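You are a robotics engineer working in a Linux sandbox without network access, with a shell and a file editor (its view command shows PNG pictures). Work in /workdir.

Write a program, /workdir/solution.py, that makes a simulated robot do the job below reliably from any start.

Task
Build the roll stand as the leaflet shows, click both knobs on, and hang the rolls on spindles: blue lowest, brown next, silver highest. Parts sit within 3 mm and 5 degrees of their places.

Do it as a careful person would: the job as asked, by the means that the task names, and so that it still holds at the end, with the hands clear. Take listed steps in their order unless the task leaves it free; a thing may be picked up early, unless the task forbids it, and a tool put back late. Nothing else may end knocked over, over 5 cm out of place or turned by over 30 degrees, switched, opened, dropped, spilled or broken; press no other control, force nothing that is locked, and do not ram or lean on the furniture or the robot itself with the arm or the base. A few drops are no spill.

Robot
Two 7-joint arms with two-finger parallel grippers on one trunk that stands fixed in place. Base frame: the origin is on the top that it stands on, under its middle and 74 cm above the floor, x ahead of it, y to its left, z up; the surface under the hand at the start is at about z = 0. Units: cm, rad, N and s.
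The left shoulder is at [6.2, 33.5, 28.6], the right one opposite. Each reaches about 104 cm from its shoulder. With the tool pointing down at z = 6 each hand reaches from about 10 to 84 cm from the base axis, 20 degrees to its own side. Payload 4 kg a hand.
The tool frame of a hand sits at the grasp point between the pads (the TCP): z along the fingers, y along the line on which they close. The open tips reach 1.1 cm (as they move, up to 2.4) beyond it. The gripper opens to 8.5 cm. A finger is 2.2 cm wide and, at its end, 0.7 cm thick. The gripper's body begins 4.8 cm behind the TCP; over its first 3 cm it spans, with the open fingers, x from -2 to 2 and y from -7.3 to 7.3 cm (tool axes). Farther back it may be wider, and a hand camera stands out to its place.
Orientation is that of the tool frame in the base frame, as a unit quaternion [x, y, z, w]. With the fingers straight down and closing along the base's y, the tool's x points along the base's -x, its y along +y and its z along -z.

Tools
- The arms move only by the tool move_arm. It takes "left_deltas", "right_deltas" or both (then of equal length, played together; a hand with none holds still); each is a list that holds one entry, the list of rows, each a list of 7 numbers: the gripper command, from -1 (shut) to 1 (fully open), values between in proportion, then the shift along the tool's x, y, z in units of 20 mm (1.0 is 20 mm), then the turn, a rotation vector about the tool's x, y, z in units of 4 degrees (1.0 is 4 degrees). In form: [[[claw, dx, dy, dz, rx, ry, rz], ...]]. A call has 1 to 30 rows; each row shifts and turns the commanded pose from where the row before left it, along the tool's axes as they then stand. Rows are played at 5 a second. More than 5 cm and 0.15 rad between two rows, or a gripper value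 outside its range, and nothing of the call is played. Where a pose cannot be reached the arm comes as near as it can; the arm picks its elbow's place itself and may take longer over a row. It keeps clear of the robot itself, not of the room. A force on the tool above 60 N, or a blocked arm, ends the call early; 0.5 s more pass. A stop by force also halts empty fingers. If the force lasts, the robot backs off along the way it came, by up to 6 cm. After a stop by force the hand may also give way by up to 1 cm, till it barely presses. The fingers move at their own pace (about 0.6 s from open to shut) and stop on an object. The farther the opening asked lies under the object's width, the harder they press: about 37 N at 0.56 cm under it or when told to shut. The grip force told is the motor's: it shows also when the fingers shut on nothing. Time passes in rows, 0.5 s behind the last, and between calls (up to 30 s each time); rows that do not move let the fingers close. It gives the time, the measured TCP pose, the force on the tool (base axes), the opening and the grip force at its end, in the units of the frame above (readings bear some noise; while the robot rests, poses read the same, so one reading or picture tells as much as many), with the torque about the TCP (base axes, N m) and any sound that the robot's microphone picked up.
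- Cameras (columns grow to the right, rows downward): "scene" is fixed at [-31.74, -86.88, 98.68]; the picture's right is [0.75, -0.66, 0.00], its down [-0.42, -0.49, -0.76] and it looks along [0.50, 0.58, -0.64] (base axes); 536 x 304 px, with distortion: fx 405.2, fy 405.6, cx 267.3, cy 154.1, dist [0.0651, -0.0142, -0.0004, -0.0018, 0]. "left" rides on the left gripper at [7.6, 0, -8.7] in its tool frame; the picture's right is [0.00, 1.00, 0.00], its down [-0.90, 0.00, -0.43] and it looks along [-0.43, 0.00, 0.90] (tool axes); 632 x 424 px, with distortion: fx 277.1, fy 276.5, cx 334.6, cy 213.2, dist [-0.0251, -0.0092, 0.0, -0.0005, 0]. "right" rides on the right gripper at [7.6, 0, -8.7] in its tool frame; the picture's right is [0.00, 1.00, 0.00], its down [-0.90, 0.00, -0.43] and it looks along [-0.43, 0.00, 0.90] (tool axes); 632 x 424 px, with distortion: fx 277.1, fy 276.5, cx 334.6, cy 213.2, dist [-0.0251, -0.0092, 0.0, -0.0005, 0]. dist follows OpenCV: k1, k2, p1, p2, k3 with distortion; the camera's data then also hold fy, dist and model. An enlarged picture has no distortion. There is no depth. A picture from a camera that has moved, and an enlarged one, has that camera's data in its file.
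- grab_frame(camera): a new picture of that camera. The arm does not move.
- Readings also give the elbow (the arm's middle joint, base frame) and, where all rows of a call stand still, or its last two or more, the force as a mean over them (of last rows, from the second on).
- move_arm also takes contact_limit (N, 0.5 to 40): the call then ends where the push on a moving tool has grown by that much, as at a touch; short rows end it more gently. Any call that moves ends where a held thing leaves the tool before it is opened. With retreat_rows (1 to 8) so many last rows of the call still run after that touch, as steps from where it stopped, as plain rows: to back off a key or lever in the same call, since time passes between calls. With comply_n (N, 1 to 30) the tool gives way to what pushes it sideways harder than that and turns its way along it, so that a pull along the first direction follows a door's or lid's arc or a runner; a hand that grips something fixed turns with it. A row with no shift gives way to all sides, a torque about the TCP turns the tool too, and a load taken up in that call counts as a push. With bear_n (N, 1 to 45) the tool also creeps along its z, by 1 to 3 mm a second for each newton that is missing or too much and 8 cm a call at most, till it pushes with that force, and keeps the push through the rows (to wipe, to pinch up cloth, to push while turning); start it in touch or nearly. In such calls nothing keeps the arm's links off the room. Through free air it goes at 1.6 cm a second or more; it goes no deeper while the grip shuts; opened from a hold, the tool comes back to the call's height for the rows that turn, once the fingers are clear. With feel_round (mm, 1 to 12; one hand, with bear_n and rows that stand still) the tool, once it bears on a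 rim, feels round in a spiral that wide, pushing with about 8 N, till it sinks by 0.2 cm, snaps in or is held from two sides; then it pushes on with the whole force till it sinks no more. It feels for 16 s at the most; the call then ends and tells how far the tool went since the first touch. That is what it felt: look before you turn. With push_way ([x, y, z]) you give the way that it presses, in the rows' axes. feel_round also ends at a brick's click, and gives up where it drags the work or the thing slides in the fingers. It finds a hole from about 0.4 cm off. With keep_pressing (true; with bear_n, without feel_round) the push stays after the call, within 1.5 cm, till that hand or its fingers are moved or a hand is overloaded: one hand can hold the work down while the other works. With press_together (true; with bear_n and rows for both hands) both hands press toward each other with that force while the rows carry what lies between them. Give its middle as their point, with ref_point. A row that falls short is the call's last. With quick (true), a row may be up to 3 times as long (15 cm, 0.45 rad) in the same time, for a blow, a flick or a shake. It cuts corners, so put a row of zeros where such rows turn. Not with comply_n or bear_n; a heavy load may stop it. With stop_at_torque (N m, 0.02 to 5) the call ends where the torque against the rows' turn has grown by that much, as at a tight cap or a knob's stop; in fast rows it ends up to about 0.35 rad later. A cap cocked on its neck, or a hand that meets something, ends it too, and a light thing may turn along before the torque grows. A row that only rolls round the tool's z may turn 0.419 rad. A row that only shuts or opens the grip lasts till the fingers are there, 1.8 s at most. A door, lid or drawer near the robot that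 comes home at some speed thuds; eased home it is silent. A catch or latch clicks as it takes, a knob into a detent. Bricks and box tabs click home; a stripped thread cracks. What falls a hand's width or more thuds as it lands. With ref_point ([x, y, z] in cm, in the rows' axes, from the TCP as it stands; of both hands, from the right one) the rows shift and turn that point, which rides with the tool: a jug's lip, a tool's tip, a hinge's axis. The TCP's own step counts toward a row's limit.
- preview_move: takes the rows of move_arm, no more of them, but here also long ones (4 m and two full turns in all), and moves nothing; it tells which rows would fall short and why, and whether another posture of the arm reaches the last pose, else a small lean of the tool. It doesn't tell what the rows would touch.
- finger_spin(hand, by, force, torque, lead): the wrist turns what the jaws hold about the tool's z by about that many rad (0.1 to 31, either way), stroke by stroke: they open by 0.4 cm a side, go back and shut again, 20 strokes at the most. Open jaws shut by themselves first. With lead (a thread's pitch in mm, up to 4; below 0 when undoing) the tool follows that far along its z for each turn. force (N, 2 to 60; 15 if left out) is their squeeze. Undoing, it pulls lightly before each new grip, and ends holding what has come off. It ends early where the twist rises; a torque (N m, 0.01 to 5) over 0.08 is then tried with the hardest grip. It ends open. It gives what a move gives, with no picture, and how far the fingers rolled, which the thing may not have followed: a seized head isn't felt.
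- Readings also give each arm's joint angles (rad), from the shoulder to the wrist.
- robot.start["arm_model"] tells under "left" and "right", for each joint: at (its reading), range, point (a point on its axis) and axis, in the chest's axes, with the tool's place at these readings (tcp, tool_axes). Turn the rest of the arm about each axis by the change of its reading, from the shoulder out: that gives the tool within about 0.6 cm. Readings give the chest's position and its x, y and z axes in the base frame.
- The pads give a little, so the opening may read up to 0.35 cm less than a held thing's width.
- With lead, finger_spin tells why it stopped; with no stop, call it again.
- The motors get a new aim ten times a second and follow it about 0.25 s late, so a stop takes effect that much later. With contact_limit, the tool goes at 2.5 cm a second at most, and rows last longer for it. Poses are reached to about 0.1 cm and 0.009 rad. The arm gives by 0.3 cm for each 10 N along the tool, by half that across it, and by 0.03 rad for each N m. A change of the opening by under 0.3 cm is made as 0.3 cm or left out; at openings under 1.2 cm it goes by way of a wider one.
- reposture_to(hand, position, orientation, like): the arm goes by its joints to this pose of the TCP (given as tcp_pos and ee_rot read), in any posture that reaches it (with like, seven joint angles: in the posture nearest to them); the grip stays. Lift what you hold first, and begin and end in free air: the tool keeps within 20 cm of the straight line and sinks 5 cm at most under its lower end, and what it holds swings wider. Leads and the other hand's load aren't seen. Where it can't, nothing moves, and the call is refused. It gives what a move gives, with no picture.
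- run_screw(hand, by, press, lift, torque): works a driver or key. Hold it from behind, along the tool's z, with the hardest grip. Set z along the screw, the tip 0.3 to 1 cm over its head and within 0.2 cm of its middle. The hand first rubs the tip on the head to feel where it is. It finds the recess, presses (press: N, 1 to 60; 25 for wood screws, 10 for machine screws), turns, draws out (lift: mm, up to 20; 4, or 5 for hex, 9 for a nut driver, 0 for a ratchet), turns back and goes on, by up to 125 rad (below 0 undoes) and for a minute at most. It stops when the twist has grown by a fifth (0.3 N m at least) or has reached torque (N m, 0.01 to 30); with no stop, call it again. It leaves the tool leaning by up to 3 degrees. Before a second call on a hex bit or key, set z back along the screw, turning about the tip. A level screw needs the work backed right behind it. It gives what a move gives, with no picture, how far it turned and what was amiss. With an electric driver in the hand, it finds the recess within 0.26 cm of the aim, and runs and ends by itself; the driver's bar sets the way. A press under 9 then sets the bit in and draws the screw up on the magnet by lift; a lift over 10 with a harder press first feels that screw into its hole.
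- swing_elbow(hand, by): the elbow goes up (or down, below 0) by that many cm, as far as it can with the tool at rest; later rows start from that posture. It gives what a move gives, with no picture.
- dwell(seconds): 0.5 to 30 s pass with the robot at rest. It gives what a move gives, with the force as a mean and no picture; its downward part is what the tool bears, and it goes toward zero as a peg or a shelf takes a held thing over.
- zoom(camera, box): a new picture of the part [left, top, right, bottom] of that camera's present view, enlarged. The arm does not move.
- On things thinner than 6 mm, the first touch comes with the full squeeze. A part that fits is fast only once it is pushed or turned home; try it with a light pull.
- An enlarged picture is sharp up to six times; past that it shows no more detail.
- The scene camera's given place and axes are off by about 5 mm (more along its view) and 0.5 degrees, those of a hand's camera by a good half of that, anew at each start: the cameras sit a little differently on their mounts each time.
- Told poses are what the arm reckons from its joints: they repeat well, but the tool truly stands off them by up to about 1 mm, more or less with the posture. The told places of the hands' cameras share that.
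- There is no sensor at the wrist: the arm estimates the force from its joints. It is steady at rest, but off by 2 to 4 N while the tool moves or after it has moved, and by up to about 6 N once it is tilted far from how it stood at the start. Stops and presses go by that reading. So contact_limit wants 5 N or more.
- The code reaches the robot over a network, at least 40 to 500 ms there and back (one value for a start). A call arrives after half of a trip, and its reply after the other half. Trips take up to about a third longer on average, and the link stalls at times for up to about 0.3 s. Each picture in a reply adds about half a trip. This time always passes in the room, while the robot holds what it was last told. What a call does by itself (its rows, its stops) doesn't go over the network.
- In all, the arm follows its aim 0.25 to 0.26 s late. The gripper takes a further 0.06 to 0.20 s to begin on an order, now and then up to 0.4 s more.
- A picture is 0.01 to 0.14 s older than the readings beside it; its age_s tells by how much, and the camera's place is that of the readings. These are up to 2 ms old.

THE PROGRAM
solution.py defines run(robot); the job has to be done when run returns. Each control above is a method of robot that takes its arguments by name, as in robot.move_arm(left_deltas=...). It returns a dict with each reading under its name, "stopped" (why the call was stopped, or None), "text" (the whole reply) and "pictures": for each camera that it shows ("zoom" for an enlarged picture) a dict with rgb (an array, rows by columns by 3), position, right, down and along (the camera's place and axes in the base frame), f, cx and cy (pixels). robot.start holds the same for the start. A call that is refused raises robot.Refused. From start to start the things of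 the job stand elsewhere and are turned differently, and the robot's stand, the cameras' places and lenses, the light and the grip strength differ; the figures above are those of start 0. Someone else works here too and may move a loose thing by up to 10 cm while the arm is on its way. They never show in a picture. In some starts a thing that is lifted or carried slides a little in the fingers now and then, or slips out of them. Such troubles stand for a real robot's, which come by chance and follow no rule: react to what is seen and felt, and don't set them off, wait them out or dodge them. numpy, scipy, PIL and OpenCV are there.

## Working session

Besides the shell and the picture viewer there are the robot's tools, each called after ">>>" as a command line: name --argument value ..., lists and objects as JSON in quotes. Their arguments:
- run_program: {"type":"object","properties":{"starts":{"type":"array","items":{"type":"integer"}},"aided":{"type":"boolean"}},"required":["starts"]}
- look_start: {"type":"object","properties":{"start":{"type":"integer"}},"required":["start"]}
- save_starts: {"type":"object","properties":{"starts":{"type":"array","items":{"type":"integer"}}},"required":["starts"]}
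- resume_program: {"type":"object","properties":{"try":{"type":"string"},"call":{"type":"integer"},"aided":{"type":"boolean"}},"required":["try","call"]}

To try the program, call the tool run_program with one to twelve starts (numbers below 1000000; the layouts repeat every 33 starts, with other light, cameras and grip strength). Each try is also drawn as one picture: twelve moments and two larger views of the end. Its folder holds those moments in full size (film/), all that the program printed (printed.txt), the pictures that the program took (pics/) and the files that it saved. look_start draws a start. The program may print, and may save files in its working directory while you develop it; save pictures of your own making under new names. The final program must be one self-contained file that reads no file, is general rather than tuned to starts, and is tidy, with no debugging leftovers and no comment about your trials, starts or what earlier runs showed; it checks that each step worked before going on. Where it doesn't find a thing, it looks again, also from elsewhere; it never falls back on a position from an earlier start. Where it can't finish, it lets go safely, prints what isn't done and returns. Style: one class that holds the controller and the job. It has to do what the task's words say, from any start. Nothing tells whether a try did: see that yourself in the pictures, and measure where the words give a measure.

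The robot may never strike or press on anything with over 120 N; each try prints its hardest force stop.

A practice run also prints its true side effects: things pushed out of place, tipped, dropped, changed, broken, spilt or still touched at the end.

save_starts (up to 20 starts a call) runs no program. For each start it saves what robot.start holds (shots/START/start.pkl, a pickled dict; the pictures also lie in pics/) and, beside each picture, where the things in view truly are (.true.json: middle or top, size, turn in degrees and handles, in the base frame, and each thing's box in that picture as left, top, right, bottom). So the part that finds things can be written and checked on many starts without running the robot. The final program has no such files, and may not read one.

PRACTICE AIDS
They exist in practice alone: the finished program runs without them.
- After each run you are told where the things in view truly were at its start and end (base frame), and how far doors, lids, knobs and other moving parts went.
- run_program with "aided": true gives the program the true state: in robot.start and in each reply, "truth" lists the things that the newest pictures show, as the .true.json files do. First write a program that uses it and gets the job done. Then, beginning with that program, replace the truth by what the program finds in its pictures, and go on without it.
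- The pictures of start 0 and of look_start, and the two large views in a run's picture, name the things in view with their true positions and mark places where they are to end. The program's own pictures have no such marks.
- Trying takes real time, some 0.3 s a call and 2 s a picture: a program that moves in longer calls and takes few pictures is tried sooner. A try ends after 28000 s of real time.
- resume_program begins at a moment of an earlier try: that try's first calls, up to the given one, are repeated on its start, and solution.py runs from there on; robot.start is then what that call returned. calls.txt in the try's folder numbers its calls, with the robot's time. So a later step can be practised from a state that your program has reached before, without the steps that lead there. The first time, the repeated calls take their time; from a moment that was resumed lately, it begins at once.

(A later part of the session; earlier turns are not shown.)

```bash
cd /workdir; cat dev/p3_vision.py dev/p4_survey.py
```

```text
    # ------------------------------------------------------------ seeing

    def look(self, hand):
        return self.new_view(hand, self.robot.grab_frame(camera=hand)["pictures"][hand])

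    def new_view(self, hand, picture):
        told = self.tool[hand] @ self.camera[hand]
        view = Record(hand=hand, told=told, pose=told @ self.mount[hand], dist=picture.get("dist", np.zeros(5)),
                      focal=np.array([picture["f"], picture.get("fy", picture["f"])]),
                      centre=np.array([picture["cx"], picture["cy"]]),
                      image=cv2.GaussianBlur(np.float32(picture["rgb"]), (0, 0), 0.6))
        view.screen = self.robot_depths(view)
        tints = np.log(cv2.GaussianBlur(view.image, (0, 0), 0.7) + 2)
        view.tints = np.dstack([tints[..., 0] - tints[..., 1], tints[..., 2] - tints[..., 1], tints[..., 1]])
        if hand not in self.white:
            self.white[hand] = self.bench_tint(view)
        view.tints -= np.float32([*self.white[hand][:2], np.percentile(view.tints[::4, ::4, 2], 80)])
        return view

    def robot_depths(self, view):
        """At a quarter of the picture's size, how far off the robot itself blocks the view."""
        rows, columns = np.indices(np.array(view.image.shape[:2]) // 4 + 1)
        flat = (4 * np.dstack([columns, rows]) - view.centre) / view.focal
        rays = np.float32(unit(np.dstack([flat * (1 - view.dist[0] * np.sum(flat ** 2, -1, keepdims=True)), np.ones(rows.shape)])))
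        depths = np.full(rows.shape, 1000, np.float32)
        other = OTHER[view.hand]
        body = hand_balls(round(self.width[other], 1))
        body = body[body[:, 3] > 1]
        balls = np.vstack([self.trunk_balls(), carried(self.tool[other], body)]
                          + [self.arm_balls(hand, self.joints[hand]) for hand in HANDS])
        for centre, radius in zip(moved(inverse(view.pose), balls[:, :3]), balls[:, 3]):
            if centre[2] > 0 and norm(centre) > radius + 2:
                depths[rays @ np.float32(centre) > np.sqrt(centre @ centre - radius ** 2)] = centre[2]
        for hand in HANDS:
            palm = (1.7, [(3.4, -4.8), (3.4, -8.0), (0, -8.0), (0, -4.8)])
            for (half, corners), side in itertools.product(finger_pieces(round(self.width[hand], 1)) + [palm], (-1, 1)):
                corners = np.array([(x, side * y, z) for y, z in corners for x in (-half, half)])
                pixels, away = project(view, moved(self.tool[hand], corners))
                if away.min() > 0.5:
                    cv2.fillConvexPoly(depths, cv2.convexHull(np.int32(np.clip(pixels * 4, -1e5, 1e5))), 0.0, shift=4)
        return cv2.erode(depths, np.ones((3, 3)))

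    @staticmethod
    def bench_tint(view):
        """The commonest light and nearly neutral tint where the bench top lies in the view."""
        points = np.array(list(itertools.product(np.arange(0, 50, 1.5), np.arange(-55, 55, 1.5), [0.0])))
        pixels, depths = project(view, points)
        tints = sample(view.tints, pixels)[in_sight(view, pixels, depths)]
        tints = tints[norm(tints[:, :2] - [0.08, -0.11]) < 0.22]
        tints = tints[tints[:, 2] > np.percentile(tints[:, 2], 55)]
        near = norm((tints[:, None] - tints) / [0.03, 0.04, 0.2]) < 1
        return np.median(tints[near[np.argmax(near.sum(1))]], 0)

    @staticmethod
    def body(parts, spread, axes=None):
        """Parts that move as one, with their leeway along and about the given axes (else the bench's, turned with the part)."""
        if axes is None:
            pose = parts[0].pose
            ahead = pose[:3, 0] if abs(pose[2, 0]) < 0.7 else pose[:3, 1]
            axes = shift(*moved(pose, parts[0].shape.middle)) @ turn(Z, heading(ahead))
        return Record(parts=parts, spread=np.array(spread, float), axes=axes, went=np.zeros(6),
                      places=[inverse(axes) @ part.pose for part in parts])

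    def traces(self, body, view, leeway):
        """For each part of the body that shows, its edges and the colour steps within the leeway of them."""
        for part in body.parts:
            edges = outline(part, view, self.parts.values())
            if len(edges.points) > 3:
                reach = np.clip(np.percentile(norm(leverage(edges, body.axes) * leeway), 80) * 2.5 + 3, 4, 45)
                yield edges, steps_across(view, edges, part.shape.colour, int(reach))

    @staticmethod
    def nudge(body, step):
        body.went = gap(body.axes, body.axes @ motion(body.went) @ motion(step))
        for part, place in zip(body.parts, body.places):
            part.pose = body.axes @ motion(body.went) @ place

    @staticmethod
    def stacked(traces):
        """Offsets, weights and pixels per cm of all traces together."""
        most = max(places.shape[1] for _, (places, _) in traces)
        return ([np.vstack([np.pad(steps[k], ((0, 0), (0, most - steps[k].shape[1]))) for _, steps in traces]) for k in (0, 1)]
                + [np.concatenate([norm(edges.gain) for edges, _ in traces])])

    def snap(self, body, views, guesses=30):
        """Brings a body from anywhere within its leeway roughly onto its edges."""
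        traces = [trace for view in views for trace in self.traces(body, view, body.spread)]
        if traces:
            slopes = np.vstack([leverage(edges, body.axes) for edges, _ in traces])
            firsts = np.random.default_rng(0).normal(size=(guesses, 6)) * body.spread * np.linspace(0, 1.3, guesses)[:, None]
            blur = 0.35 * np.median(norm(slopes * body.spread) / self.stacked(traces)[2])
            some = slice(None, None, len(slopes) // 400 + 1)
            self.nudge(body, align(slopes[some], *[rows[some] for rows in self.stacked(traces)], firsts, -body.went,
                                   body.spread, blur * 0.7 ** np.arange(9)))

    def fit(self, bodies, views, loose=(), mounts=False, blurs=(0.15, 0.04)):
        """Lays the bodies exactly on their edges; loose views, and if asked the cameras' mounts, may give as well."""
        spread = np.concatenate([body.spread for body in bodies] + [[0.07] * 3 + [0.07] * 3] * len(loose)
                                + [[0.25, 0.25, 0.45] + [0.35] * 3] * 2 * mounts)
        given = np.zeros((len(loose), 6))
        for blur in blurs:
            traces, slopes = [], []
            for (b, body), view in itertools.product(enumerate(bodies), views):
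                for edges, steps in self.traces(body, view, np.r_[[blur] * 3, 0, 0, 0]):
                    rows = np.zeros((len(edges.points), len(spread) // 6, 6))
                    rows[:, b] = leverage(edges, body.axes @ motion(body.went))
                    columns = [len(bodies) + k for k, other in enumerate(loose) if other is view]
                    rows[:, columns + [HANDS.index(view.hand) - 2] * mounts] = -leverage(edges, view.pose)[:, None]
                    traces.append((edges, steps))
                    slopes.append(rows.reshape(len(rows), -1))
            if not traces:
                return
            went = np.concatenate([body.went for body in bodies] + list(given)
                                  + [gap(np.eye(4), self.mount[hand]) for hand in HANDS] * mounts)
            step = align(np.vstack(slopes), *self.stacked(traces), np.zeros((1, len(spread))), -went, spread,
                         blur * 0.7 ** np.arange(7)).reshape(-1, 6)
            for body, part_step in zip(bodies, step):
                self.nudge(body, part_step)
            given += step[len(bodies):len(bodies) + len(loose)]
            for hand, mount_step in zip(HANDS * mounts, step[-2:]):
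                self.mount[hand] = self.mount[hand] @ motion(mount_step)
            for view in views:
                view.pose = view.told @ self.mount[view.hand]
            for view, offset in zip(loose, given):
                view.pose = view.pose @ motion(offset)

    def match(self, part, views, claims=None):
        """How well the part shows on all its sides where it is thought to be (0 to 1), and how many cm of edge are in sight."""
        hits, counts = np.zeros(8), np.zeros(8)
        for k, view in enumerate(views):
            edges = outline(part, view, self.parts.values())
            if len(edges.points) > 3:
                places, weights = steps_across(view, edges, part.shape.colour, 4)
                width = np.hypot(1.0, 0.05 * norm(edges.gain))[:, None]
                hit = np.max(weights * np.exp(-0.5 * (places / width) ** 2), 1)
                if claims:
                    hit *= 1 - 0.7 * sample(claims[k], edges.pixels)
                outward = edges.gain @ self.body([part], 0).axes[:3, :3]
                sides = np.rint(np.arctan2(outward[:, 1], outward[:, 0]) * 4 / np.pi).astype(int) % 8
                hits += np.bincount(sides, hit * np.where(edges.rim, 1.0, 0.3), 8)
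                counts += np.bincount(sides, np.where(edges.rim, 1.0, 0.3), 8)
        return (np.sum(np.sqrt(hits)) / (np.sum(np.sqrt(counts)) + 1)) ** 2, counts.sum() * part.shape.step

    def claimed(self, view, but):
        """A mask of the edges in the view that belong to known parts."""
        mask = np.zeros(view.image.shape[:2], np.float32)
        for part in self.parts.values():
            if part is not but:
                edges = outline(part, view, [other for other in self.parts.values() if other is not but])
                along = edges.across[:, ::-1] * [1, -1] * norm(edges.gain)[:, None] * part.shape.step / 2
                cv2.polylines(mask, list(np.int32(np.rint(np.stack([edges.pixels - along, edges.pixels + along], 1)))), False, 1.0, 2)
        return mask

    def plan_view(self, part, views, cells, height):
        """Seen from above at this height: where the part's colour shows, and how strong and which way the edges run."""
        points = np.dstack([cells, np.full(cells.shape[:2], height)])
        total, count = np.zeros((3,) + cells.shape[:2], np.float32), np.zeros(cells.shape[:2], np.float32)
        for view in views:
            pixels, depths = project(view, points)
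            taken = np.max([hull(view, moved(other.pose, other.shape.points)) for other in self.parts.values()
                            if other is not part and other.shape.colour != "grey"] + [hull(view, np.zeros((0, 3)))], 0)
            free = in_sight(view, pixels, depths) & (sample(cv2.dilate(taken, np.ones((5, 5))), pixels) < 0.5)
            tints = sample(cv2.blur(view.tints, (2, 2)), pixels)
            total += free * np.array([likeness(tints, part.shape.colour), *edge_field(tints * [2, 2, 1], 0.06)])
            count += free
        total[0] += 0.1 * (0.2 + 0.7 * total[0].sum() / (count.sum() + 1))
        return total / (count + 0.1)

    def candidates(self, part, rest, views, area, count):
        """The poses in the area at which the part, resting this way, gets the most votes from the views."""
        cells = np.dstack(np.meshgrid(*[np.arange(low - 18, high + 18, CELL) for low, high in area]))
        size = [fft.next_fast_len(n) for n in cells.shape[:2]]
        heights = moved(rest, part.shape.points)[:, 2]
        layers = np.linspace(heights.min(), heights.max(), 5 if np.ptp(heights) > 6 else 2)
        half = int(part.shape.radius / CELL) + 6
        patch = np.dstack(np.meshgrid(*[CELL / 3 * np.arange(-3 * half - 1, 3 * half + 2)] * 2))
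        yaws = np.arange(0, 360 if part.kind == "panel" else 180, max(3, 30 / part.shape.radius))
        votes = np.zeros((len(yaws), *size), np.float32)

        def tally(fields, kernels):
            return fft.irfft2(np.sum(fields * np.conj(fft.rfft2(np.float32(kernels), size)), 0), size)

        for low, high in zip(layers, layers[1:]):
            fields = fft.rfft2(self.plan_view(part, views, cells, (low + high) / 2), size)
            foot = np.float32(np.any([distance(part.shape, moved(inverse(rest), np.dstack([patch, np.full(patch.shape[:2], z)]))) < 0.05
                                      for z in np.linspace(low + 0.15, high - 0.15, 5)], 0))
            for k, yaw in enumerate(yaws):
                turned = cv2.warpAffine(foot, cv2.getRotationMatrix2D([3 * half + 1] * 2, -yaw, 1), foot.shape)
                inside = cv2.resize(turned, [2 * half + 1] * 2, interpolation=cv2.INTER_AREA)
                ring = cv2.dilate(inside, np.ones((7, 7))) - inside
                votes[k] += tally(fields[:1], [inside / inside.sum() - 0.6 * ring / ring.sum()])
                if len(layers) == 2:
                    facing = np.rint((np.degrees(np.arctan2(*np.gradient(inside))) - yaw) / 90) % 4
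                    sides = [edge_field(inside[..., None], 0.3) * (facing == side) for side in range(4)]
                    votes[k] += (sum(np.sqrt(np.maximum(tally(fields[1:], side), 0)) for side in sides)
                                 / sum(np.sqrt(np.hypot(*side).sum()) for side in sides)) ** 2
        votes = np.roll(votes, (half, half), (1, 2))[:, :cells.shape[0], :cells.shape[1]]
        votes[:, np.any((cells < np.transpose(area)[0]) | (cells > np.transpose(area)[1]), -1)] = -9
        poses = []
        for _ in range(count):
            k, row, column = np.unravel_index(np.argmax(votes), votes.shape)
            poses.append(shift(*cells[row, column]) @ turn(Z, yaws[k]) @ rest)
            alike = abs(np.sin(np.radians(yaws - yaws[k]) * 180 / (yaws[-1] + yaws[1]))) < 1.5 / part.shape.radius
            votes[alike] -= 9 * (norm(cells - cells[row, column]) < 2.2)
        return poses

    def free_space(self, part, area):
        """A function that tells, to a cm, how far points are from the bench and all else that this part could rest on."""
        low, high = np.c_[np.transpose(area) + [[-15], [15]], (-2, 28)].astype(int)
        cells = np.indices(high - low).transpose(1, 2, 3, 0) + low
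        things = self.obstacles(HANDS[0], [part], alone=True).things
        free = np.min([cells @ normal - offset for normal, offset in self.limits]
                      + [norm(cells[..., :2] - arm.points[0, :2]) - 4.8 for arm in self.arms.values()]
                      + [distance(thing.shape, moved(inverse(thing.pose), cells)) for thing in things], 0)
        return lambda points: free[tuple(np.moveaxis(np.clip(np.rint(points).astype(int), low, high - 1) - low, -1, 0))]

    def stray_edges(self, part, view, claim):
        """The view's edge field near the part's colour, without what belongs to known parts, the robot or the room."""
        bench = BENCH[np.all([BENCH @ normal >= offset for normal, offset in self.limits], 0)]
        known = np.max([claim, cv2.resize(view.screen, claim.shape[::-1]) < 999, 0.8 - 0.8 * hull(view, bench)]
                       + [hull(view, moved(fixture.pose, fixture.shape.points)) for fixture in self.fixtures], 0)
        weight = (1 - cv2.dilate(known, np.ones((5, 5)))) * (0.1 + cv2.dilate(likeness(view.tints, part.shape.colour), np.ones((5, 5))))
        return np.float32(edge_field(view.tints * [2, 2, 1], 0.06) * weight).transpose(1, 2, 0)

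    def tumbles(self, part, views, claims, area, count):
        """The poses in the area that fit the stray edges best, for a part that may have come to rest in any way."""
        random, many, size = np.random.default_rng(0), 30000, part.shape.radius
        fields = [self.stray_edges(part, view, claim) for view, claim in zip(views, claims)]
        free, corners = self.free_space(part, area), random.choice(part.shape.points, 40) - part.shape.middle
        angles = np.c_[random.uniform(0, 360, many), random.laplace(0, 12, (many, 2)) + [0, 180] * random.integers(2, size=(many, 1))]
        turns = Rotation.from_euler("ZYX", angles, degrees=True)
        lowest = np.min(turns.as_matrix()[:, 2] @ corners.T, 1)
        middles = np.c_[random.uniform(*np.transpose(area), (many, 2)), random.exponential(2.0, many) - lowest]
        for blur, kept in ((7, 500), (7, 400), (5, 300), (5, 200), (3.5, 150), (2.5, 100), (2.5, 60), (1.8, 50), (1.8, count)):
            clear = free(middles[:, None] + corners @ turns.as_matrix().transpose(0, 2, 1)).min(1)
            scores = (sketch_match(part.kind, middles, turns, views, [blur * cv2.GaussianBlur(field, (0, 0), blur) for field in fields])
                      / (1 + (np.where(clear < 0, clear, clear / 2) / (1 + blur / 7)) ** 4))
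            best = unlike(middles, turns, np.argsort(-scores), 2 + size / 4, size, kept)
            strays = random.normal(size=(2, 30, len(best), 3)) * blur / 7 * np.linspace(0, 1.5, 30)[:, None, None]
            strays[0] += strays[0][..., :1] * size / 6 * turns[best].apply(X)
            middles = (middles[best] + strays[0]).reshape(-1, 3)
            turns = Rotation.from_rotvec(strays[1].reshape(-1, 3) / size * 1.3) * turns[np.tile(best, 30)]
        return [frame(*axes.T[:2], middle) @ shift(*-part.shape.middle) for middle, axes in zip(middles[:count], turns[:count].as_matrix())]

    def find(self, part, views, rests, area):
        """Looks for the part all over the area, and next to its like in the rack; gives the match at the best place."""
        claims = [self.claimed(view, part) for view in views]
        guesses = [(pose, spread) for rest, spread in rests
                   for pose in self.candidates(part, rest, views, area, {"panel": 10, "silver": 16}.get(part.kind, 4))]
        guesses += [(other.pose @ shift(z=side * RACK_PITCH) @ turn(Y, flip), rests[0][1]) for other in self.parts.values()
                    if other is not part and other.kind == part.kind == "panel" for side in (1, -1) for flip in (0, 180)]
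        if part.lost:
            spins = {"rail": (0, 90, 180, 270), "tie": (0, 90)}.get(part.kind, (0,))
            guesses += [(pose @ turn(X, spin), TUMBLED) for pose in self.tumbles(part, views, claims, area, 12) for spin in spins]
        if part.lost and part.kind == "spindle":
            guesses += [guess for roll in map(self.parts.get, SEATS) if roll.hold and not roll.lost for guess in in_roll(roll)]
        return self.best_guess(part, views, guesses, claims)

    def best_guess(self, part, views, guesses, claims=None):
        """Leaves the part where it matches best near these poses, each within its leeway; gives that match."""
        found = []
        for part.pose, spread in guesses:
            self.snap(self.body([part], spread), views, 80)
            self.snap(self.body([part], 0.6 * np.array(spread)), views, 80 if part.lost else 30)
            score, seen = self.match(part, views, claims)
            score *= min(1.0, seen / part.shape.radius / 2.5) * (not self.overlaps(part))
            found.append((score * (0.7 if part.lost and self.floats(part) else 1.0), score, part.pose))
        _, score, part.pose = max(found, key=lambda item: item[0])
        return score

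    def gaps(self, part, trays):
        """For each other part, with or without the trays, how far this one's points are from it."""
        points = moved(part.pose, part.shape.points)
        return [distance(other.shape, moved(inverse(other.pose), points)) for other in self.parts.values()
                if other is not part and (trays or other.shape.colour != "grey")]

    def overlaps(self, part):
        """Whether the part would reach deep into the bench or into another part."""
        return moved(part.pose, part.shape.points)[:, 2].min() < -0.7 or any(np.mean(gaps < -0.1) > 0.12 for gaps in self.gaps(part, False))

    def floats(self, part):
        return np.min([moved(part.pose, part.shape.points)[:, 2], *self.gaps(part, True)]) > 0.5

    # ------------------------------------------------------------ finding the parts

    def glance(self, hand, target, reach, lean=0.0, yaws=(-90, -60, -120, -30, -150, 90, 150, 30)):
        """A view of the target from above, in a list that is empty if the hand cannot get there."""
        if self.visit(hand, [viewpoint(target, reach + more, yaw, lean) for more in (0, 5) for yaw in yaws]):
            return [self.look(hand)]
        return []

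    def lookouts(self):
        """Further places to look from: hand and point of the bench."""
        wall = -self.limits[2][1]
        return [("left", (16, min(wall - 14, 54), 0)), ("left", (18, 12, 0)), ("right", (16, -50, 0)), ("right", (18, -14, 0)),
                ("left", (42, wall - 26, 0)), ("right", (42, wall - 90, 0))]

    def views_of(self, spot, reach):
        """Two views of a spot from different sides, by an empty hand if there is one."""
        yaws, views = (-60, -150, -30, -120, -90, 180, 0, 150, 30, 120, 60, 90), []
        poses = [viewpoint(spot, reach + more, yaw, lean) for lean, more, yaw in itertools.product((18, 40, -10), (0, 6), yaws)]
        for hand in sorted(HANDS, key=lambda side: norm(self.arms[side].points[0, :3] - spot) + 100 * len(self.holds[side])):
            while len(views) < 2 and self.visit(hand, poses):
                views.append(self.look(hand))
                poses = [pose for pose in poses if angle(moved(pose, CAMERA) - spot, views[0].pose[:3, 3] - spot) > 22]
        return views

    def locate(self, part, views, rests, area, lookouts):
        """Finds a part, and gives its match; until it is sure it takes more views, of the likeliest place and then from the lookouts."""
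        score = self.find(part, views, rests, area)
        if score < SURE[part.kind]:
            views += self.views_of(part.pose[:3, 3] * [1, 1, 0], 36)
            while (score := self.find(part, views, rests, area)) < SURE[part.kind] and lookouts:
                views += self.glance(*lookouts.pop(0), 44)
        print(part.name, round(score, 2), part.pose[:3, 3].round(1))  # DEV
        return score

    def examine(self, part):
        """Looks closely at a loose part, to tell exactly where it rests, and a knob on which end or side."""
        views, found = self.views_of(part.pose[:3, 3], 18 + part.shape.radius), []
        rolling = 3.0 * X * (part.kind in ("panel", "rail", "tie"))
        self.snap(self.body([part], LOOSE + np.r_[0, 0, 0, rolling]), views, 80)
        for part.pose in [shift(*part.pose[:3, 3]) @ stance for stance in STANCES] if part.kind == "knob" else [part.pose]:
            body = self.body([part], np.r_[0.2, 0.2, 0.3, rolling + (0.1, 1.0, 10 / part.shape.radius)])
            self.snap(body, views)
            self.fit([body], views)
            found.append((self.match(part, views)[0], part.pose))
        score, part.pose = max(found, key=lambda item: item[0])
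        print(" examine", part.name, len(views), np.array([s for s, _ in found]), part.pose[:3, 3], part.pose[:3, 0])  # DEV
        if part.kind == "knob":
            if self.wrong_way_round(part, views):
                part.pose = part.pose @ turn(Z, 180)
            if abs(rise := min(KNOB_LEVELS - part.pose[2, 3], key=abs)) < 0.5 or not part.strayed:
                part.pose = shift(z=rise) @ part.pose

    @staticmethod
    def wrong_way_round(knob, views):
        """Whether the views show the knob's bore, which is dark, where its top is thought to be, or the top for the bore."""
        votes = 0.0
        for view in views:
            facing = unit(moved(inverse(knob.pose), view.pose[:3, 3]))[0]
            rings = np.array([np.c_[np.full(18, np.sign(facing) * KNOB_HEIGHT / 2), circle(radius, (0, 0))] for radius in (0.3, 0.76)])
            inner, outer = sample(view.image[..., 0], project(view, moved(knob.pose, rings))[0])
            dark = np.percentile(inner, 25) < 0.45 * np.median(outer)
            print("  bore %.2f %.2f" % (facing, np.percentile(inner, 25) / np.median(outer)), end="")  # DEV
            votes += (facing if dark else -facing) * (abs(facing) > 0.5)
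        return votes > 0

    def discover(self, name, views, area, lookouts):
        """Finds a part that is not known yet."""
        kind = name.rstrip(" 123")
        part = self.new_part(kind, np.eye(4), name)
        if self.locate(part, views, RESTS[kind], area, lookouts) < 0.7 * SURE[kind]:
            raise Trouble(f"the {name} is nowhere to be seen")
        self.parts[name] = part
        return part

    def survey(self):
        """Finds all parts, and how the cameras sit on the hands."""
        views, near, self.parts, self.fixtures = [], [], {}, [self.new_part("mast foot", np.eye(4))]
        self.limits = [(Z, 19.0), (-X, -62.0), (-Y, -max(50.0, self.robot.start["left_tcp_pos"][1] + 9))]
        for hand, side in (("left", 1), ("right", -1)):
            views += self.glance(hand, (26, 29 * side, 0), 52, yaws=(-35, -60, -10, -90))
        base = self.discover("base", views, [(15, 50), (-30, 40)], [("right", (32, -10, 0)), ("left", (32, 15, 0))])
        middle = base.pose[:3, 3] + BASE_TOP * Z
        self.limits[2] = (-Y, -middle[1] - 56)
        for hand, side in (("right", -1), ("left", 1)):
            near += self.glance(hand, middle, 33, 15, (-60, -40, -80)) + self.glance(hand, middle, 34, 5, (-170, -150, 170, -125))
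            views += self.glance(hand, (35, middle[1] + 32 * side, 0), 47, yaws=(-150, -125, -100, 180))
        self.snap(self.body([base], FLAT), near)
        base.pose = levelled(base.pose)
        self.fit([self.body([base], STILL)], views + near, views + near, mounts=True, blurs=(0.6, 0.4, 0.2, 0.1))
        lookouts, bench = self.lookouts(), [(1, 52), (middle[1] - 62, middle[1] + 62)]
        for name in ("tie", "rail", "spindle 1", "spindle 2", "spindle 3", "blue", "brown", "panel 1", "panel 2"):
            self.discover(name, views, bench, lookouts)
        racked = [part for part in self.parts.values() if part.kind not in SEATS]
        for part in racked:
            rest = RESTS[part.kind][0][0]
            part.pose = levelled(part.pose @ inverse(rest)) @ rest
        self.fit([self.body([part], STILL) for part in racked], views + near, views + near, mounts=True, blurs=(0.3, 0.15, 0.05))
        for name, side in (("left tray", 1), ("right tray", -1)):
            tray = self.discover(name, views, [(22, 45), sorted(middle[1] + side * np.array([20, 52]))], [])
            tray.pose = tray.pose @ turn(Z, -90 * round(heading(tray.pose[:3, 0]) / 90))
        for name in ("knob 1", "knob 2", "silver"):
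            self.discover(name, views, bench, lookouts)
        self.mark_out(views + near)
        for name in ("silver", "blue", "brown", "knob 1", "knob 2"):
            self.examine(self.parts[name])

    def mark_out(self, views):
        """Reckons where the walls are from the trays, and finds the leaflet; where that does not show, its whole row is kept clear."""
        left, right = (self.parts[name].pose[:3, 3] for name in ("left tray", "right tray"))
        middle, leaflet = (left[1] + right[1]) / 2, self.new_part("leaflet", np.eye(4))
        self.limits = [(Z, 0.0), (-X, -right[0] - 38), (-Y, -max(middle + 56, left[1] + 21))]
        guesses = [(shift(right[0] + x, middle + y), (1.0, 1.5, 0.1, 0.1, 0.3, 1.0)) for x in (15.5, 17.5) for y in range(-9, 10, 3)]
        if self.best_guess(leaflet, views, guesses) > SURE["leaflet"]:
            leaflet.pose = shift(x=-0.4) @ levelled(leaflet.pose)
            self.fixtures.append(leaflet)
        else:
            face = unit(np.array([-26.5, 0, 19.3]))
            self.limits.append((face, face[0] * (right[0] + 15)))
        print("leaflet", len(self.fixtures), leaflet.pose[:3, 3])  # DEV

    def find_again(self, part):
        """Looks for a part that has been moved or has fallen, round where it last was and then all over the bench.

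        The walls are only reckoned with a margin, so they give way a little to a part that lies in it.
        """
        last, spot, wall = part.pose, part.pose[:3, 3] * [1, 1, 0], -self.limits[2][1]
        views, rests = self.views_of(spot, 38), RESTS[part.kind] + FALLEN[part.kind]
        if last[2, 3] < 6:
            rests.append((inverse(levelled(last)) @ last, (0.8, 0.8, 0.8, 4.0, 4.0, 2.5)))
        if self.locate(part, views, rests, [(at - 24, at + 24) for at in spot[:2]], []) < SURE[part.kind]:
            views += [view for lookout in self.lookouts() for view in self.glance(*lookout, 44)]
            if self.locate(part, views, rests, [(1, 60), (wall - 118, wall)], []) < 0.7 * SURE[part.kind]:
                part.pose = last
                raise Trouble(f"the {part.name} is nowhere to be seen")
        part.lost, part.strayed = False, True
        self.examine(part)
        points = moved(part.pose, part.shape.points)
        self.limits[1:] = [(normal, np.clip(np.min(points @ normal) - 0.1, offset - 2.5, offset)) for normal, offset in self.limits[1:]]

    def find_stand(self):
        """Looks at the stand from above, and all round for it if it has been moved."""
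        base = self.parts["base"]
        last, parts = base.pose, self.parts
        views, found = self.views_of(last[:3, 3] + BASE_TOP * Z, 40), []
        self.parts = {name: part for name, part in parts.items() if part.place is None}
        self.find(base, views, RESTS["base"], [(at - 14, at + 14) for at in last[:2, 3]])
        self.parts = parts
        for base.pose in (last, base.pose @ turn(Z, 180 * (angle(base.pose[:3, 0], last[:3, 0]) > 90))):
            stand = self.stand()
            self.snap(stand, views)
            self.fit([stand], views)
            found.append((self.match(base, views)[0], base.pose))
        score, base.pose = max(found, key=lambda item: item[0])
        print("stand", round(score, 2), gap(last, base.pose))  # DEV
        self.stand()
        self.stand_checked = True
```

```bash
cd /workdir; cat dev/p5_handle.py
```

```text
    # ------------------------------------------------------------ choosing holds

    @staticmethod
    def approach(tool):
        """The stops for taking something with the tool at this pose."""
        return [tool @ shift(z=-7), tool, shift(z=7) @ tool]

    def delivery(self, kind, tool):
        """The stops for putting a part on the stand with the tool at this pose."""
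        axes = self.parts["base"].pose[:3, :3]
        return [shift(*axes @ offset) @ tool for offset in ENTRIES[kind]] + [tool, tool @ shift(z=-7)]

    def choices(self, hand, part, poses, hold, stops_for, joints, limit=30.0):
        """Ever easier ones of the part's poses for this hold: their cost, the pose and the posture."""
        obstacles, least = self.obstacles(hand, [part], alone=True), -0.2 if part.kind in SEATS else 0.02
        tools = [pose @ hold.pose for pose in poses]
        now = self.forward(hand, joints)[0]
        costs = [angle(tool[:3, 2], -Z) / 30 + norm(gap(now, tool)[3:]) / 400 + 0.6 * (pose[2, 3] - poses[0][2, 3])
                 + sum(2.0 for failed in self.shunned if norm(gap(failed, tool) / [1, 1, 1, 10, 10, 10]) < 2) for pose, tool in zip(poses, tools)]
        for k in np.argsort(costs):
            if costs[k] >= limit:
                break
            stops = stops_for(tools[k])
            room = self.hand_room([tools[k]] + line([tools[k], tools[k] @ shift(z=-7)], 1.0), hold.opening, obstacles, enough=least)
            if room >= least:
                room = min(room, self.hand_room(line(stops, 1.2), hold.width, obstacles, enough=least))
            cost = costs[k] + 4 * max(0.45 - room, 0)
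            if room >= least and cost < limit and (posture := self.posture_for(hand, stops, obstacles)) is not None:
                cost += 0.1 * np.abs(posture - joints).max() + max(abs(posture[6]) - 2.6, 0) + 4 * max(1.1 - posture[3], 0)
                yield cost, poses[k], posture
                limit = min(limit, cost)

    def deliveries(self, hand, part, goals, hold, joints, limit=30.0):
        """The choices for letting go of the part at one of the goals."""
        return self.choices(hand, part, goals, new_hold(0, hold.pose, hold.width, RELEASE), partial(self.delivery, part.kind), joints, limit)

    def plan(self, part, goals, hands=HANDS, ways=holds):
        """The best hand and hold for taking the part, and if there are goals for bringing it to one of them; or None."""
        best, least = None, 30.0
        for hand in sorted(hands, key=lambda side: norm(self.arms[side].points[0, :3] - part.pose[:3, 3])):
            for hold in ways(part.kind):
                if hold.cost >= least:
                    break
                taking, pose, posture = easiest(self.choices(hand, part, twins(part.kind, part.pose), hold, self.approach,
                                                             self.joints[hand], least - hold.cost))
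                setting, goal = 0.0, None
                if goals and pose is not None:
                    setting, goal, _ = easiest(self.deliveries(hand, part, goals, hold, posture, least - hold.cost - taking))
                if hold.cost + taking + setting < least:
                    least = hold.cost + taking + setting
                    best = Record(cost=least, part=part, hand=hand, hold=hold, pose=pose, goal=goal)
            least -= 0.5
        return best

    # ------------------------------------------------------------ taking and letting go

    def clasp(self, hand, part, width):
        """Closes the fingers on the part, on a roll by stages and only so far that it holds; tells whether it does."""
        if part.kind not in SEATS:
            self.fingers(hand, 0)
            return abs(self.width[hand] + 0.05 - width) < 0.25
        for under in (0.33, 0.43, 0.53, 0.63):
            self.fingers(hand, width + 0.3)
            self.fingers(hand, width - under)
            print(f"  ({under:.2f} {self.width[hand]} {self.reply[hand + '_grasp_force']})", end="")  # DEV
            if self.reply[hand + "_grasp_force"] > GENTLE:
                return self.width[hand] < width + 0.25
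        return False

    def seize(self, plan):
        """Goes to a part that lies somewhere, and takes hold of it."""
        hand, part = plan.hand, plan.part
        part.pose = plan.pose
        print(part.kind, hand, round(plan.cost, 2), self.reply["t"])  # DEV
        self.fingers(hand, plan.hold.opening)
        self.go(hand, self.approach(part.pose @ plan.hold.pose), [part])
        self.close_in(hand, part, plan.hold)
        part.home = part.pose

    def close_in(self, hand, part, hold):
        """Looks at the part from close by, and closes the fingers on it; a spindle that lies in it comes along."""
        view, giver = self.look(hand), self.holder(part)
        body = self.body([part], (0.3, 0.3, 0.15, 0.5, 0.5, 1.0))
        self.snap(body, [view])
        self.fit([body], [view])
        if part.kind == "knob" and abs(rise := min(KNOB_LEVELS - part.pose[2, 3], key=abs)) < 0.5:
            eye = view.pose[:3, 3] - part.pose[:3, 3]
            part.pose = shift(*eye * rise / eye[2]) @ part.pose
        score, seen = self.match(part, [view])
        print(" pick", part.name, hand, body.went, round(score, 2), round(seen))  # DEV
        part.lost, part.place = not giver, None
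        if score < 0.6 * SURE[part.kind]:
            raise Trouble(f"the {part.name} is not where it was")
        back, grasp, _ = self.approach(part.pose @ hold.pose)
        self.shunned.append(grasp)
        self.move(hand, back, grasp @ shift(z=-5))
        if self.play(hand, line([self.tool[hand], grasp], 0.5), contact_limit=10):
            raise Trouble(f"the {hand} hand met something on its way to the {part.name}")
        if not self.clasp(hand, part, hold.width):
            raise Trouble(f"the {hand} hand has no proper hold on the {part.name} ({self.width[hand]})")
        self.shunned.pop()
        off = gap(np.eye(4), inverse(self.tool[hand]) @ grasp) * [1, 0, 1, 0, 1, 0]
        part.hold, part.lost, self.holds[hand] = hold, False, [part] + self.inside(part)
        for each in self.holds[hand]:
            each.grip = each.taken = motion(off) @ inverse(part.pose @ hold.pose) @ each.pose
        if giver:
            del self.holds[giver][-len(self.holds[hand]):]

    def inside(self, roll):
        """The spindle that lies in this roll, in a list that is empty if there is none."""
        places = [(part, inverse(roll.pose) @ part.pose) for part in self.spare("spindle") if not part.lost]
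        return [part for part, at in places if roll.kind in SEATS and norm(at[1:3, 3]) < CORE and abs(at[0, 3]) < 18 and abs(at[0, 0]) > 0.98]

    def way_out(self, hand):
        """The shift that takes the hand with its load out of the work: straight up, unless there is much more room aslant."""
        obstacles, load = self.obstacles(hand), self.load_points(hand)

        def merit(way):
            rooms = [self.hand_room([shift(*far * way) @ self.tool[hand]], self.width[hand], obstacles, load) for far in (1.5, 3, 4.3, 5.6, 7)]
            return min(*rooms, 0.2) + 0.12 * min(rooms[-1], 3.5) + 0.25 * way[2] ** 8

        return 7 * max([Z] + [unit(Z + lean * turn(Z, yaw)[:3, 0]) for lean in (0.3, 1.0, 2.5) for yaw in range(0, 360, 30)], key=merit)

    def pick(self, plan):
        self.seize(plan)
        way = self.way_out(plan.hand) if plan.part.strayed else 7 * Z
        for share, step in ((0.3, 0.7), (0.7, 2.0)):
            self.move(plan.hand, shift(*share * way) @ self.tool[plan.hand], step=step)
        views = self.sight(plan.hand)
        if self.inside(plan.part):
            self.show(plan.hand)
        if plan.part.kind == "knob" and self.wrong_way_round(plan.part, views):
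            self.set_down(plan.hand)
            plan.part.pose = plan.part.pose @ turn(Z, 180)
            raise Trouble(f"the {plan.part.name} was the other way round")

    def load_body(self, hand, views):
        """What the hand holds, as a body that lies on its edges.

        Where it does not show it is sought further off, and so is any panel, whose steps look much alike.
        """
        parts, pads, found = self.holds[hand], self.tool[hand] @ shift(z=1.2), []
        thorough = parts[0].kind == "panel" or len(views) > sum(map(bool, self.holds.values()))
        for slide in SLIDES:
            for part in parts:
                part.pose = pads @ slide @ shift(z=-1.2) @ part.taken
            body = self.body(parts, IN_HAND, pads)
            self.snap(body, views)
            self.fit([body], views)
            found.append((self.match(parts[0], views)[0] * (1.0 if not found else 0.92 if thorough else 0.75), body))
            if found[0][0] > 0.6 * SURE[parts[0].kind] and not thorough:
                break
        body = max(found, key=lambda item: item[0])[1]
        self.nudge(body, np.zeros(6))
        body.slid = bool(body is not found[0][1] or norm(body.went / body.spread) > 3)
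        return body

    def sight(self, *hands, bodies=()):
        """Measures how the loads sit in these hands, and in the same pictures where the other bodies are."""
        views = [self.look(hand) for hand in hands]
        loads = {hand: self.load_body(hand, views) for hand in hands if self.holds[hand]}
        for body in bodies:
            self.snap(body, views)
        self.fit([*loads.values(), *bodies], views)
        for hand, load in loads.items():
            for part in load.parts:
                part.grip = inverse(self.tool[hand]) @ part.pose
                if load.slid or len(hands) > 1:
                    part.taken = part.grip
        print("  hand", *[f"{b.went[[0, 1, 2, 4, 5]]} {self.match(b.parts[0], views)[0]:.2f}" + " SLID" * getattr(b, "slid", 0) * 1 for b in [*loads.values(), *bodies]])  # DEV
        return views

    def show(self, hand):
        """Holds the load up with its flank to the other hand's camera, which sees best how far it has slid, and what lies in a roll."""
        side, part = 1 if hand == "left" else -1, self.holds[hand][0]
        if self.visit(hand, [shift(34, side * y, 30) @ turn(Z, yaw) @ self.hanging(hand) for y in (16, 24) for yaw in (0, 180)]):
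            spot = self.tool[hand][:3, 3] - 3 * Z
            if self.visit(OTHER[hand], [viewpoint(spot, 36, 90 * side + yaw, lean) for lean in (60, 45) for yaw in (0, 25, -25)], alone=False):
                views = self.sight(hand, OTHER[hand])
                if part.kind in SEATS:
                    self.look_inside(hand, views[1:])

    def look_inside(self, hand, views):
        """Finds out whether a spindle that was in the hand's roll, or that is missing, lies in it, and where."""
        roll, *spindles = self.holds[hand]
        for spindle in spindles or [part for part in self.spare("spindle") if part.lost][:1]:
            last, spindle.lost = spindle.pose, True
            score = self.best_guess(spindle, views, in_roll(roll))
            print("  inside", round(score, 2), moved(inverse(roll.pose), spindle.pose[:3, 3]))  # DEV
            if score > 0.6 * SURE["spindle"]:
                self.fit([self.body([spindle], IN_ROLL)], views)
                spindle.grip = spindle.taken = inverse(self.tool[hand]) @ spindle.pose
                self.holds[hand], spindle.lost = [roll, spindle], False
            else:
                self.holds[hand], spindle.pose, spindle.grip = [roll], last, None

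    def release(self, hand):
        self.back_off(hand, self.unload(hand)[0].hold.width)

    def back_off(self, hand, width):
        """Opens the fingers from this width, and draws the hand back."""
        self.fingers(hand, width + RELEASE)
        away = self.tool[hand] @ shift(z=-7)
        self.play(hand, line([self.tool[hand], away @ shift(z=4.5)], 1.0))
        self.move(hand, away)

    def holder(self, part):
        return next((hand for hand in HANDS if any(part is held for held in self.holds[hand])), None)

    def lower(self, hand, target, force, beyond=0.4):
        """Goes down until the load meets something; gives how far above the target that is."""
        self.play(hand, line([self.tool[hand], shift(z=-beyond) @ target], 0.25), contact_limit=force)
        return self.tool[hand][2, 3] - target[2, 3]

    def free_places(self, hand, obstacles):
        """Tool poses for setting the load down where there is room: a knob on the base, the way it stood, and all else on the bench."""
        part, load = self.holds[hand][0], self.load_points(hand)
        if part.kind == "knob":
            spots, tool = moved(self.parts["base"].pose, np.array(KNOB_SPOTS)), shift(*-part.home[:3, 3]) @ part.home @ inverse(part.grip)
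        else:
            tool = self.hanging(hand)
            spots = [(x, y, -moved(tool, load)[:, 2].min()) for y in (0, 12, -12, 24, -24, 36, -36) for x in (16, 50, 24)]
        tools = (shift(*spot) @ turn(Z, yaw) @ tool for spot in spots for yaw in (-90, 90, 180, 0, 45, -45, 135, -135))
        return (tool for tool in tools if self.hand_room([shift(z=2) @ tool], self.width[hand], obstacles, load) > 1.5)

    def set_down(self, hand):
        """Puts the hand's load back where it was taken from, or in a free place if that will not do or it had strayed there."""
        part, obstacles = self.holds[hand][0], self.obstacles(hand, alone=True)
        home = [part.home @ inverse(part.grip)]
        for tool in itertools.chain([] if part.strayed else home, self.free_places(hand, obstacles), home):
            stops = self.approach(tool)[::-1]
            if self.hand_room(stops, self.width[hand], obstacles) > -0.4 and self.posture_for(hand, stops, obstacles) is not None:
                self.go(hand, stops)
                part.lost = self.lower(hand, tool, 8) > 0.6 or part.strayed
                return self.release(hand)
        raise Trouble(f"there is no place to set down the {part.name}")

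    def drags(self, part, obstacles):
        """Stops by which shut finger tips on the part's top can draw it to where there is more room, the best first."""
        balls = np.pad(moved(part.pose, part.shape.points), ((0, 0), (0, 1)))
        tops, rises = moved(part.pose, part.shape.skin[:, 0]), part.shape.skin[:, 1] @ part.pose[2, :3]
        tops = np.random.default_rng(len(self.shunned)).choice(tops[rises > rises.max() - 0.1], 6)
        middle, found = moved(part.pose, part.shape.middle), []
        for way in [(4 + part.shape.radius / 3) * turn(Z, yaw)[:3, 0] for yaw in range(0, 360, 30)]:
            rooms = [self.room(balls + np.r_[far * way + rise * Z, 0], obstacles) for far, rise in ((0.3, 0.4), (0.6, 0.4), (1, 0.4), (1, 1.5), (1, 5))]
            cost = norm(middle + way - self.parts["base"].pose[:3, 3]) / 15 - 4 * min(*rooms[:3], 0.2) - rooms[3] - rooms[4]
            for top, yaw, pitch, roll in itertools.product(tops, range(0, 360, 30), (0, 20, -20, 40, -40), (0, 20, -20, 40, -40)):
                found.append((cost + np.hypot(pitch, roll) / 40 + norm(np.cross(top - middle, unit(way))) / 8, top, yaw, pitch, roll, way))
        for _, top, yaw, pitch, roll, way in heapq.nsmallest(5000, found, key=lambda item: item[0]):
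            tool = shift(*top) @ turn(Z, yaw) @ turn(X, roll) @ turn(Y, pitch) @ DOWN
            tool = tool @ shift(*np.sign(tool[2, :3].round(2)) * [1.1, 0.7, tip_depth(0)])
            stops = [tool @ shift(z=-7), tool, shift(*way) @ tool, shift(*way) @ tool @ shift(z=-7)]
            if self.hand_room(line(stops, 1.5), 0, obstacles, enough=0.1) > 0.1:
                yield stops

    def drag_clear(self, part):
        """Draws a part that no hand can take a little way out of its corner."""
        obstacles = self.obstacles(HANDS[0], [part], alone=True)
        for stops, hand in ((stops, hand) for stops in self.drags(part, obstacles) for hand in HANDS if not self.holds[hand]):
            if self.posture_for(hand, stops, obstacles) is not None:
                print("  drag", hand, stops[1][:3, 3], stops[2][:3, 3], round(angle(stops[1][:3, 2], -Z)))  # DEV
                self.fingers(hand, 0)
                self.go(hand, stops, [part])
                for each in [part] + self.inside(part):
                    each.lost = True
                self.move(hand, stops[1] @ shift(z=-1.5))
                self.lower(hand, stops[1], 5, 0.8)
                way = line([self.tool[hand], stops[2] @ inverse(stops[1]) @ self.tool[hand]], 0.5)
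                self.play(hand, way, bear_n=6, push_way=(-self.tool[hand][2, :3]).tolist())
                return self.move(hand, self.tool[hand] @ shift(z=-7))

    def withdraw(self, hand):
        """Takes a hand that is close to something out of the work, and opens it if it is empty."""
        if self.hand_room([self.tool[hand]], self.width[hand], self.obstacles(hand), self.load_points(hand)) < 3 or self.tool[hand][2, 3] < 12:
            if not self.holds[hand]:
                self.fingers(hand, self.width[hand] + RELEASE)
            away = shift(z=7) @ self.tool[hand] if self.holds[hand] else self.tool[hand] @ shift(z=-7)
            self.play(hand, line([self.tool[hand], away], 0.5), contact_limit=25)
        if not self.holds[hand] and self.hand_room([self.tool[hand]], OPEN, self.obstacles(hand)) > 1:
            self.fingers(hand, OPEN)

    # ------------------------------------------------------------ both hands together

    def hands_clear(self, part, way):
        """Whether the other hand can go this way, given in the held part's axes, past the hand that holds it."""
        hand, back = self.holder(part), inverse(part.grip)
        own = [carried(back @ shift(z=z), hand_balls(round(self.width[hand] + RELEASE, 1))) for z in (0, -7)]
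        own += [np.pad(moved(back @ roll.grip, roll.shape.points), ((0, 0), (0, 1))) for roll in self.holds[hand][:-1] if roll is not part]
        return all(apart(np.vstack(own), carried(stop, hand_balls(round(way.opening, 1)))) > 0.4 for stop in line(way.stops, 3.5)[::-1])

    def meetings(self, part, ways):
        """Poses for the held part high between the arms, each with one of the ways, those first that suit both arms best."""
        side, found = 1 if self.holder(part) == "left" else -1, []
        for way, spin, yaw in itertools.product(ways, range(0, 360, 15), range(10, 360, 20)):
            pose = turn(Z, yaw) @ turn(X, spin)
            tools = pose @ inverse(part.grip), pose @ way.stops[-2]
            wrists = [moved(tool, -18 * Z) for tool in tools]
            cost = way.cost + sum(angle(tool[:3, 2], -Z) ** 2 for tool in tools) / 900 + angle(wrists[0] - wrists[1], side * Y) / 30
            found += [(cost + more, (x, side * y, z), pose, way) for x, y, z, more in MEETING_SPOTS]
        return [(shift(*spot) @ pose, way) for _, spot, pose, way in heapq.nsmallest(400, found, key=lambda item: item[0])]

    def meet(self, part, ways, onward):
        """Takes the held part up between the arms, and the other hand to the start of one of these ways to it; gives that way.

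        From the holding hand's pose and posture, onward gives the stops by which it goes on afterwards, or None if it cannot.
        """
        hand = self.holder(part)
        other, obstacles = OTHER[hand], {each: self.obstacles(each, alone=True) for each in HANDS}
        for pose, way in self.meetings(part, list(itertools.islice(filter(partial(self.hands_clear, part), ways), 6))):
            tool, stops = pose @ inverse(part.grip), [pose @ stop for stop in way.stops]
            room = min(self.hand_room(poses, self.width[each], obstacles[each], self.load_points(each))
                       for each, poses in ((hand, [tool]), (other, stops)))
            joints = self.posture_for(other, stops, obstacles[other]) if room > 2 else None
            for posture in self.postures(hand, tool)[:3] if joints is not None else []:
                near = np.vstack([self.arm_balls(other, each) for each in self.follow(other, joints, line(stops, 3.0))[::-4]])
                if apart(near, self.arm_balls(hand, posture)) > 3 and (further := onward(tool, posture)) is not None:
                    print("  meet", pose[:3, 3], *[round(angle(each[:3, 2], -Z)) for each in (tool, stops[0])], round(heading(pose[:3, 0])))  # DEV
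                    self.make_way(hand, [posture])
                    self.travel(hand, posture, further, alone=True)
                    self.travel(other, joints, stops[1:], alone=True)
                    return way
        raise Trouble(f"the hands cannot meet at the {part.name}")

    def takeovers(self, part, goals):
        """The ways in which the other hand can take hold of the held part, those first that are good for the goals."""
        taker, later = OTHER[self.holder(part)], []
        for hold in makeshifts(part.kind):
            ways = []
            for twin in twins(part.kind, part.pose)[::3 if part.kind in SEATS or part.kind == "spindle" else 1]:
                grasp = inverse(part.pose) @ twin @ hold.pose
                stops = [grasp @ shift(z=-13), grasp @ shift(z=-7), grasp]
                if self.holds[OTHER[taker]][0] is not part:
                    stops.append(shift(np.sign(grasp[0, 3]) * 26) @ grasp)
                ways.append(Record(cost=hold.cost, stops=stops, opening=hold.opening, hold=hold, twin=inverse(part.pose) @ twin))
            ways = [way for way in ways if self.hands_clear(part, way)]
            if ways and self.suits(taker, part, goals, hold):
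                yield from ways
            else:
                later += [Record(**{**vars(way), "cost": way.cost + 8}) for way in ways]
        yield from later

    def suits(self, hand, part, goals, hold):
        """Whether this is a proper hold, and one with which the hand can bring the part to one of the goals."""
        return hold.proper and (not goals or any(self.deliveries(hand, part, goals, hold, self.joints[hand])))

    def hand_over(self, part, goals):
        """The other hand takes over the held part in the air; a spindle it draws out of its roll."""
        giver, width = self.holder(part), part.hold and part.hold.width
        taker, obstacles = OTHER[giver], self.obstacles(giver, alone=True)

        def onward(tool, posture):
            stops = [tool, tool @ shift(z=-7)]
            return stops if self.passable(giver, posture, stops, obstacles) else None

        way = self.meet(part, self.takeovers(part, goals), onward)
        self.fingers(taker, way.opening)
        part.grip, part.taken, part.pose = part.grip @ way.twin, part.taken @ way.twin, part.pose @ way.twin
        self.move(taker, part.pose @ way.hold.pose @ shift(z=-7))
        self.close_in(taker, part, way.hold)
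        if self.holds[giver]:
            outward = part.pose[:3, 0] * np.sign(way.hold.pose[0, 3])
            if self.play(taker, line([self.tool[taker], shift(*26 * outward) @ self.tool[taker]], 1.0), contact_limit=10):
                self.release(taker)
                part.lost = True
                raise Trouble("the spindle does not come out of the roll")
        else:
            self.back_off(giver, width)
        self.sight(taker)
```

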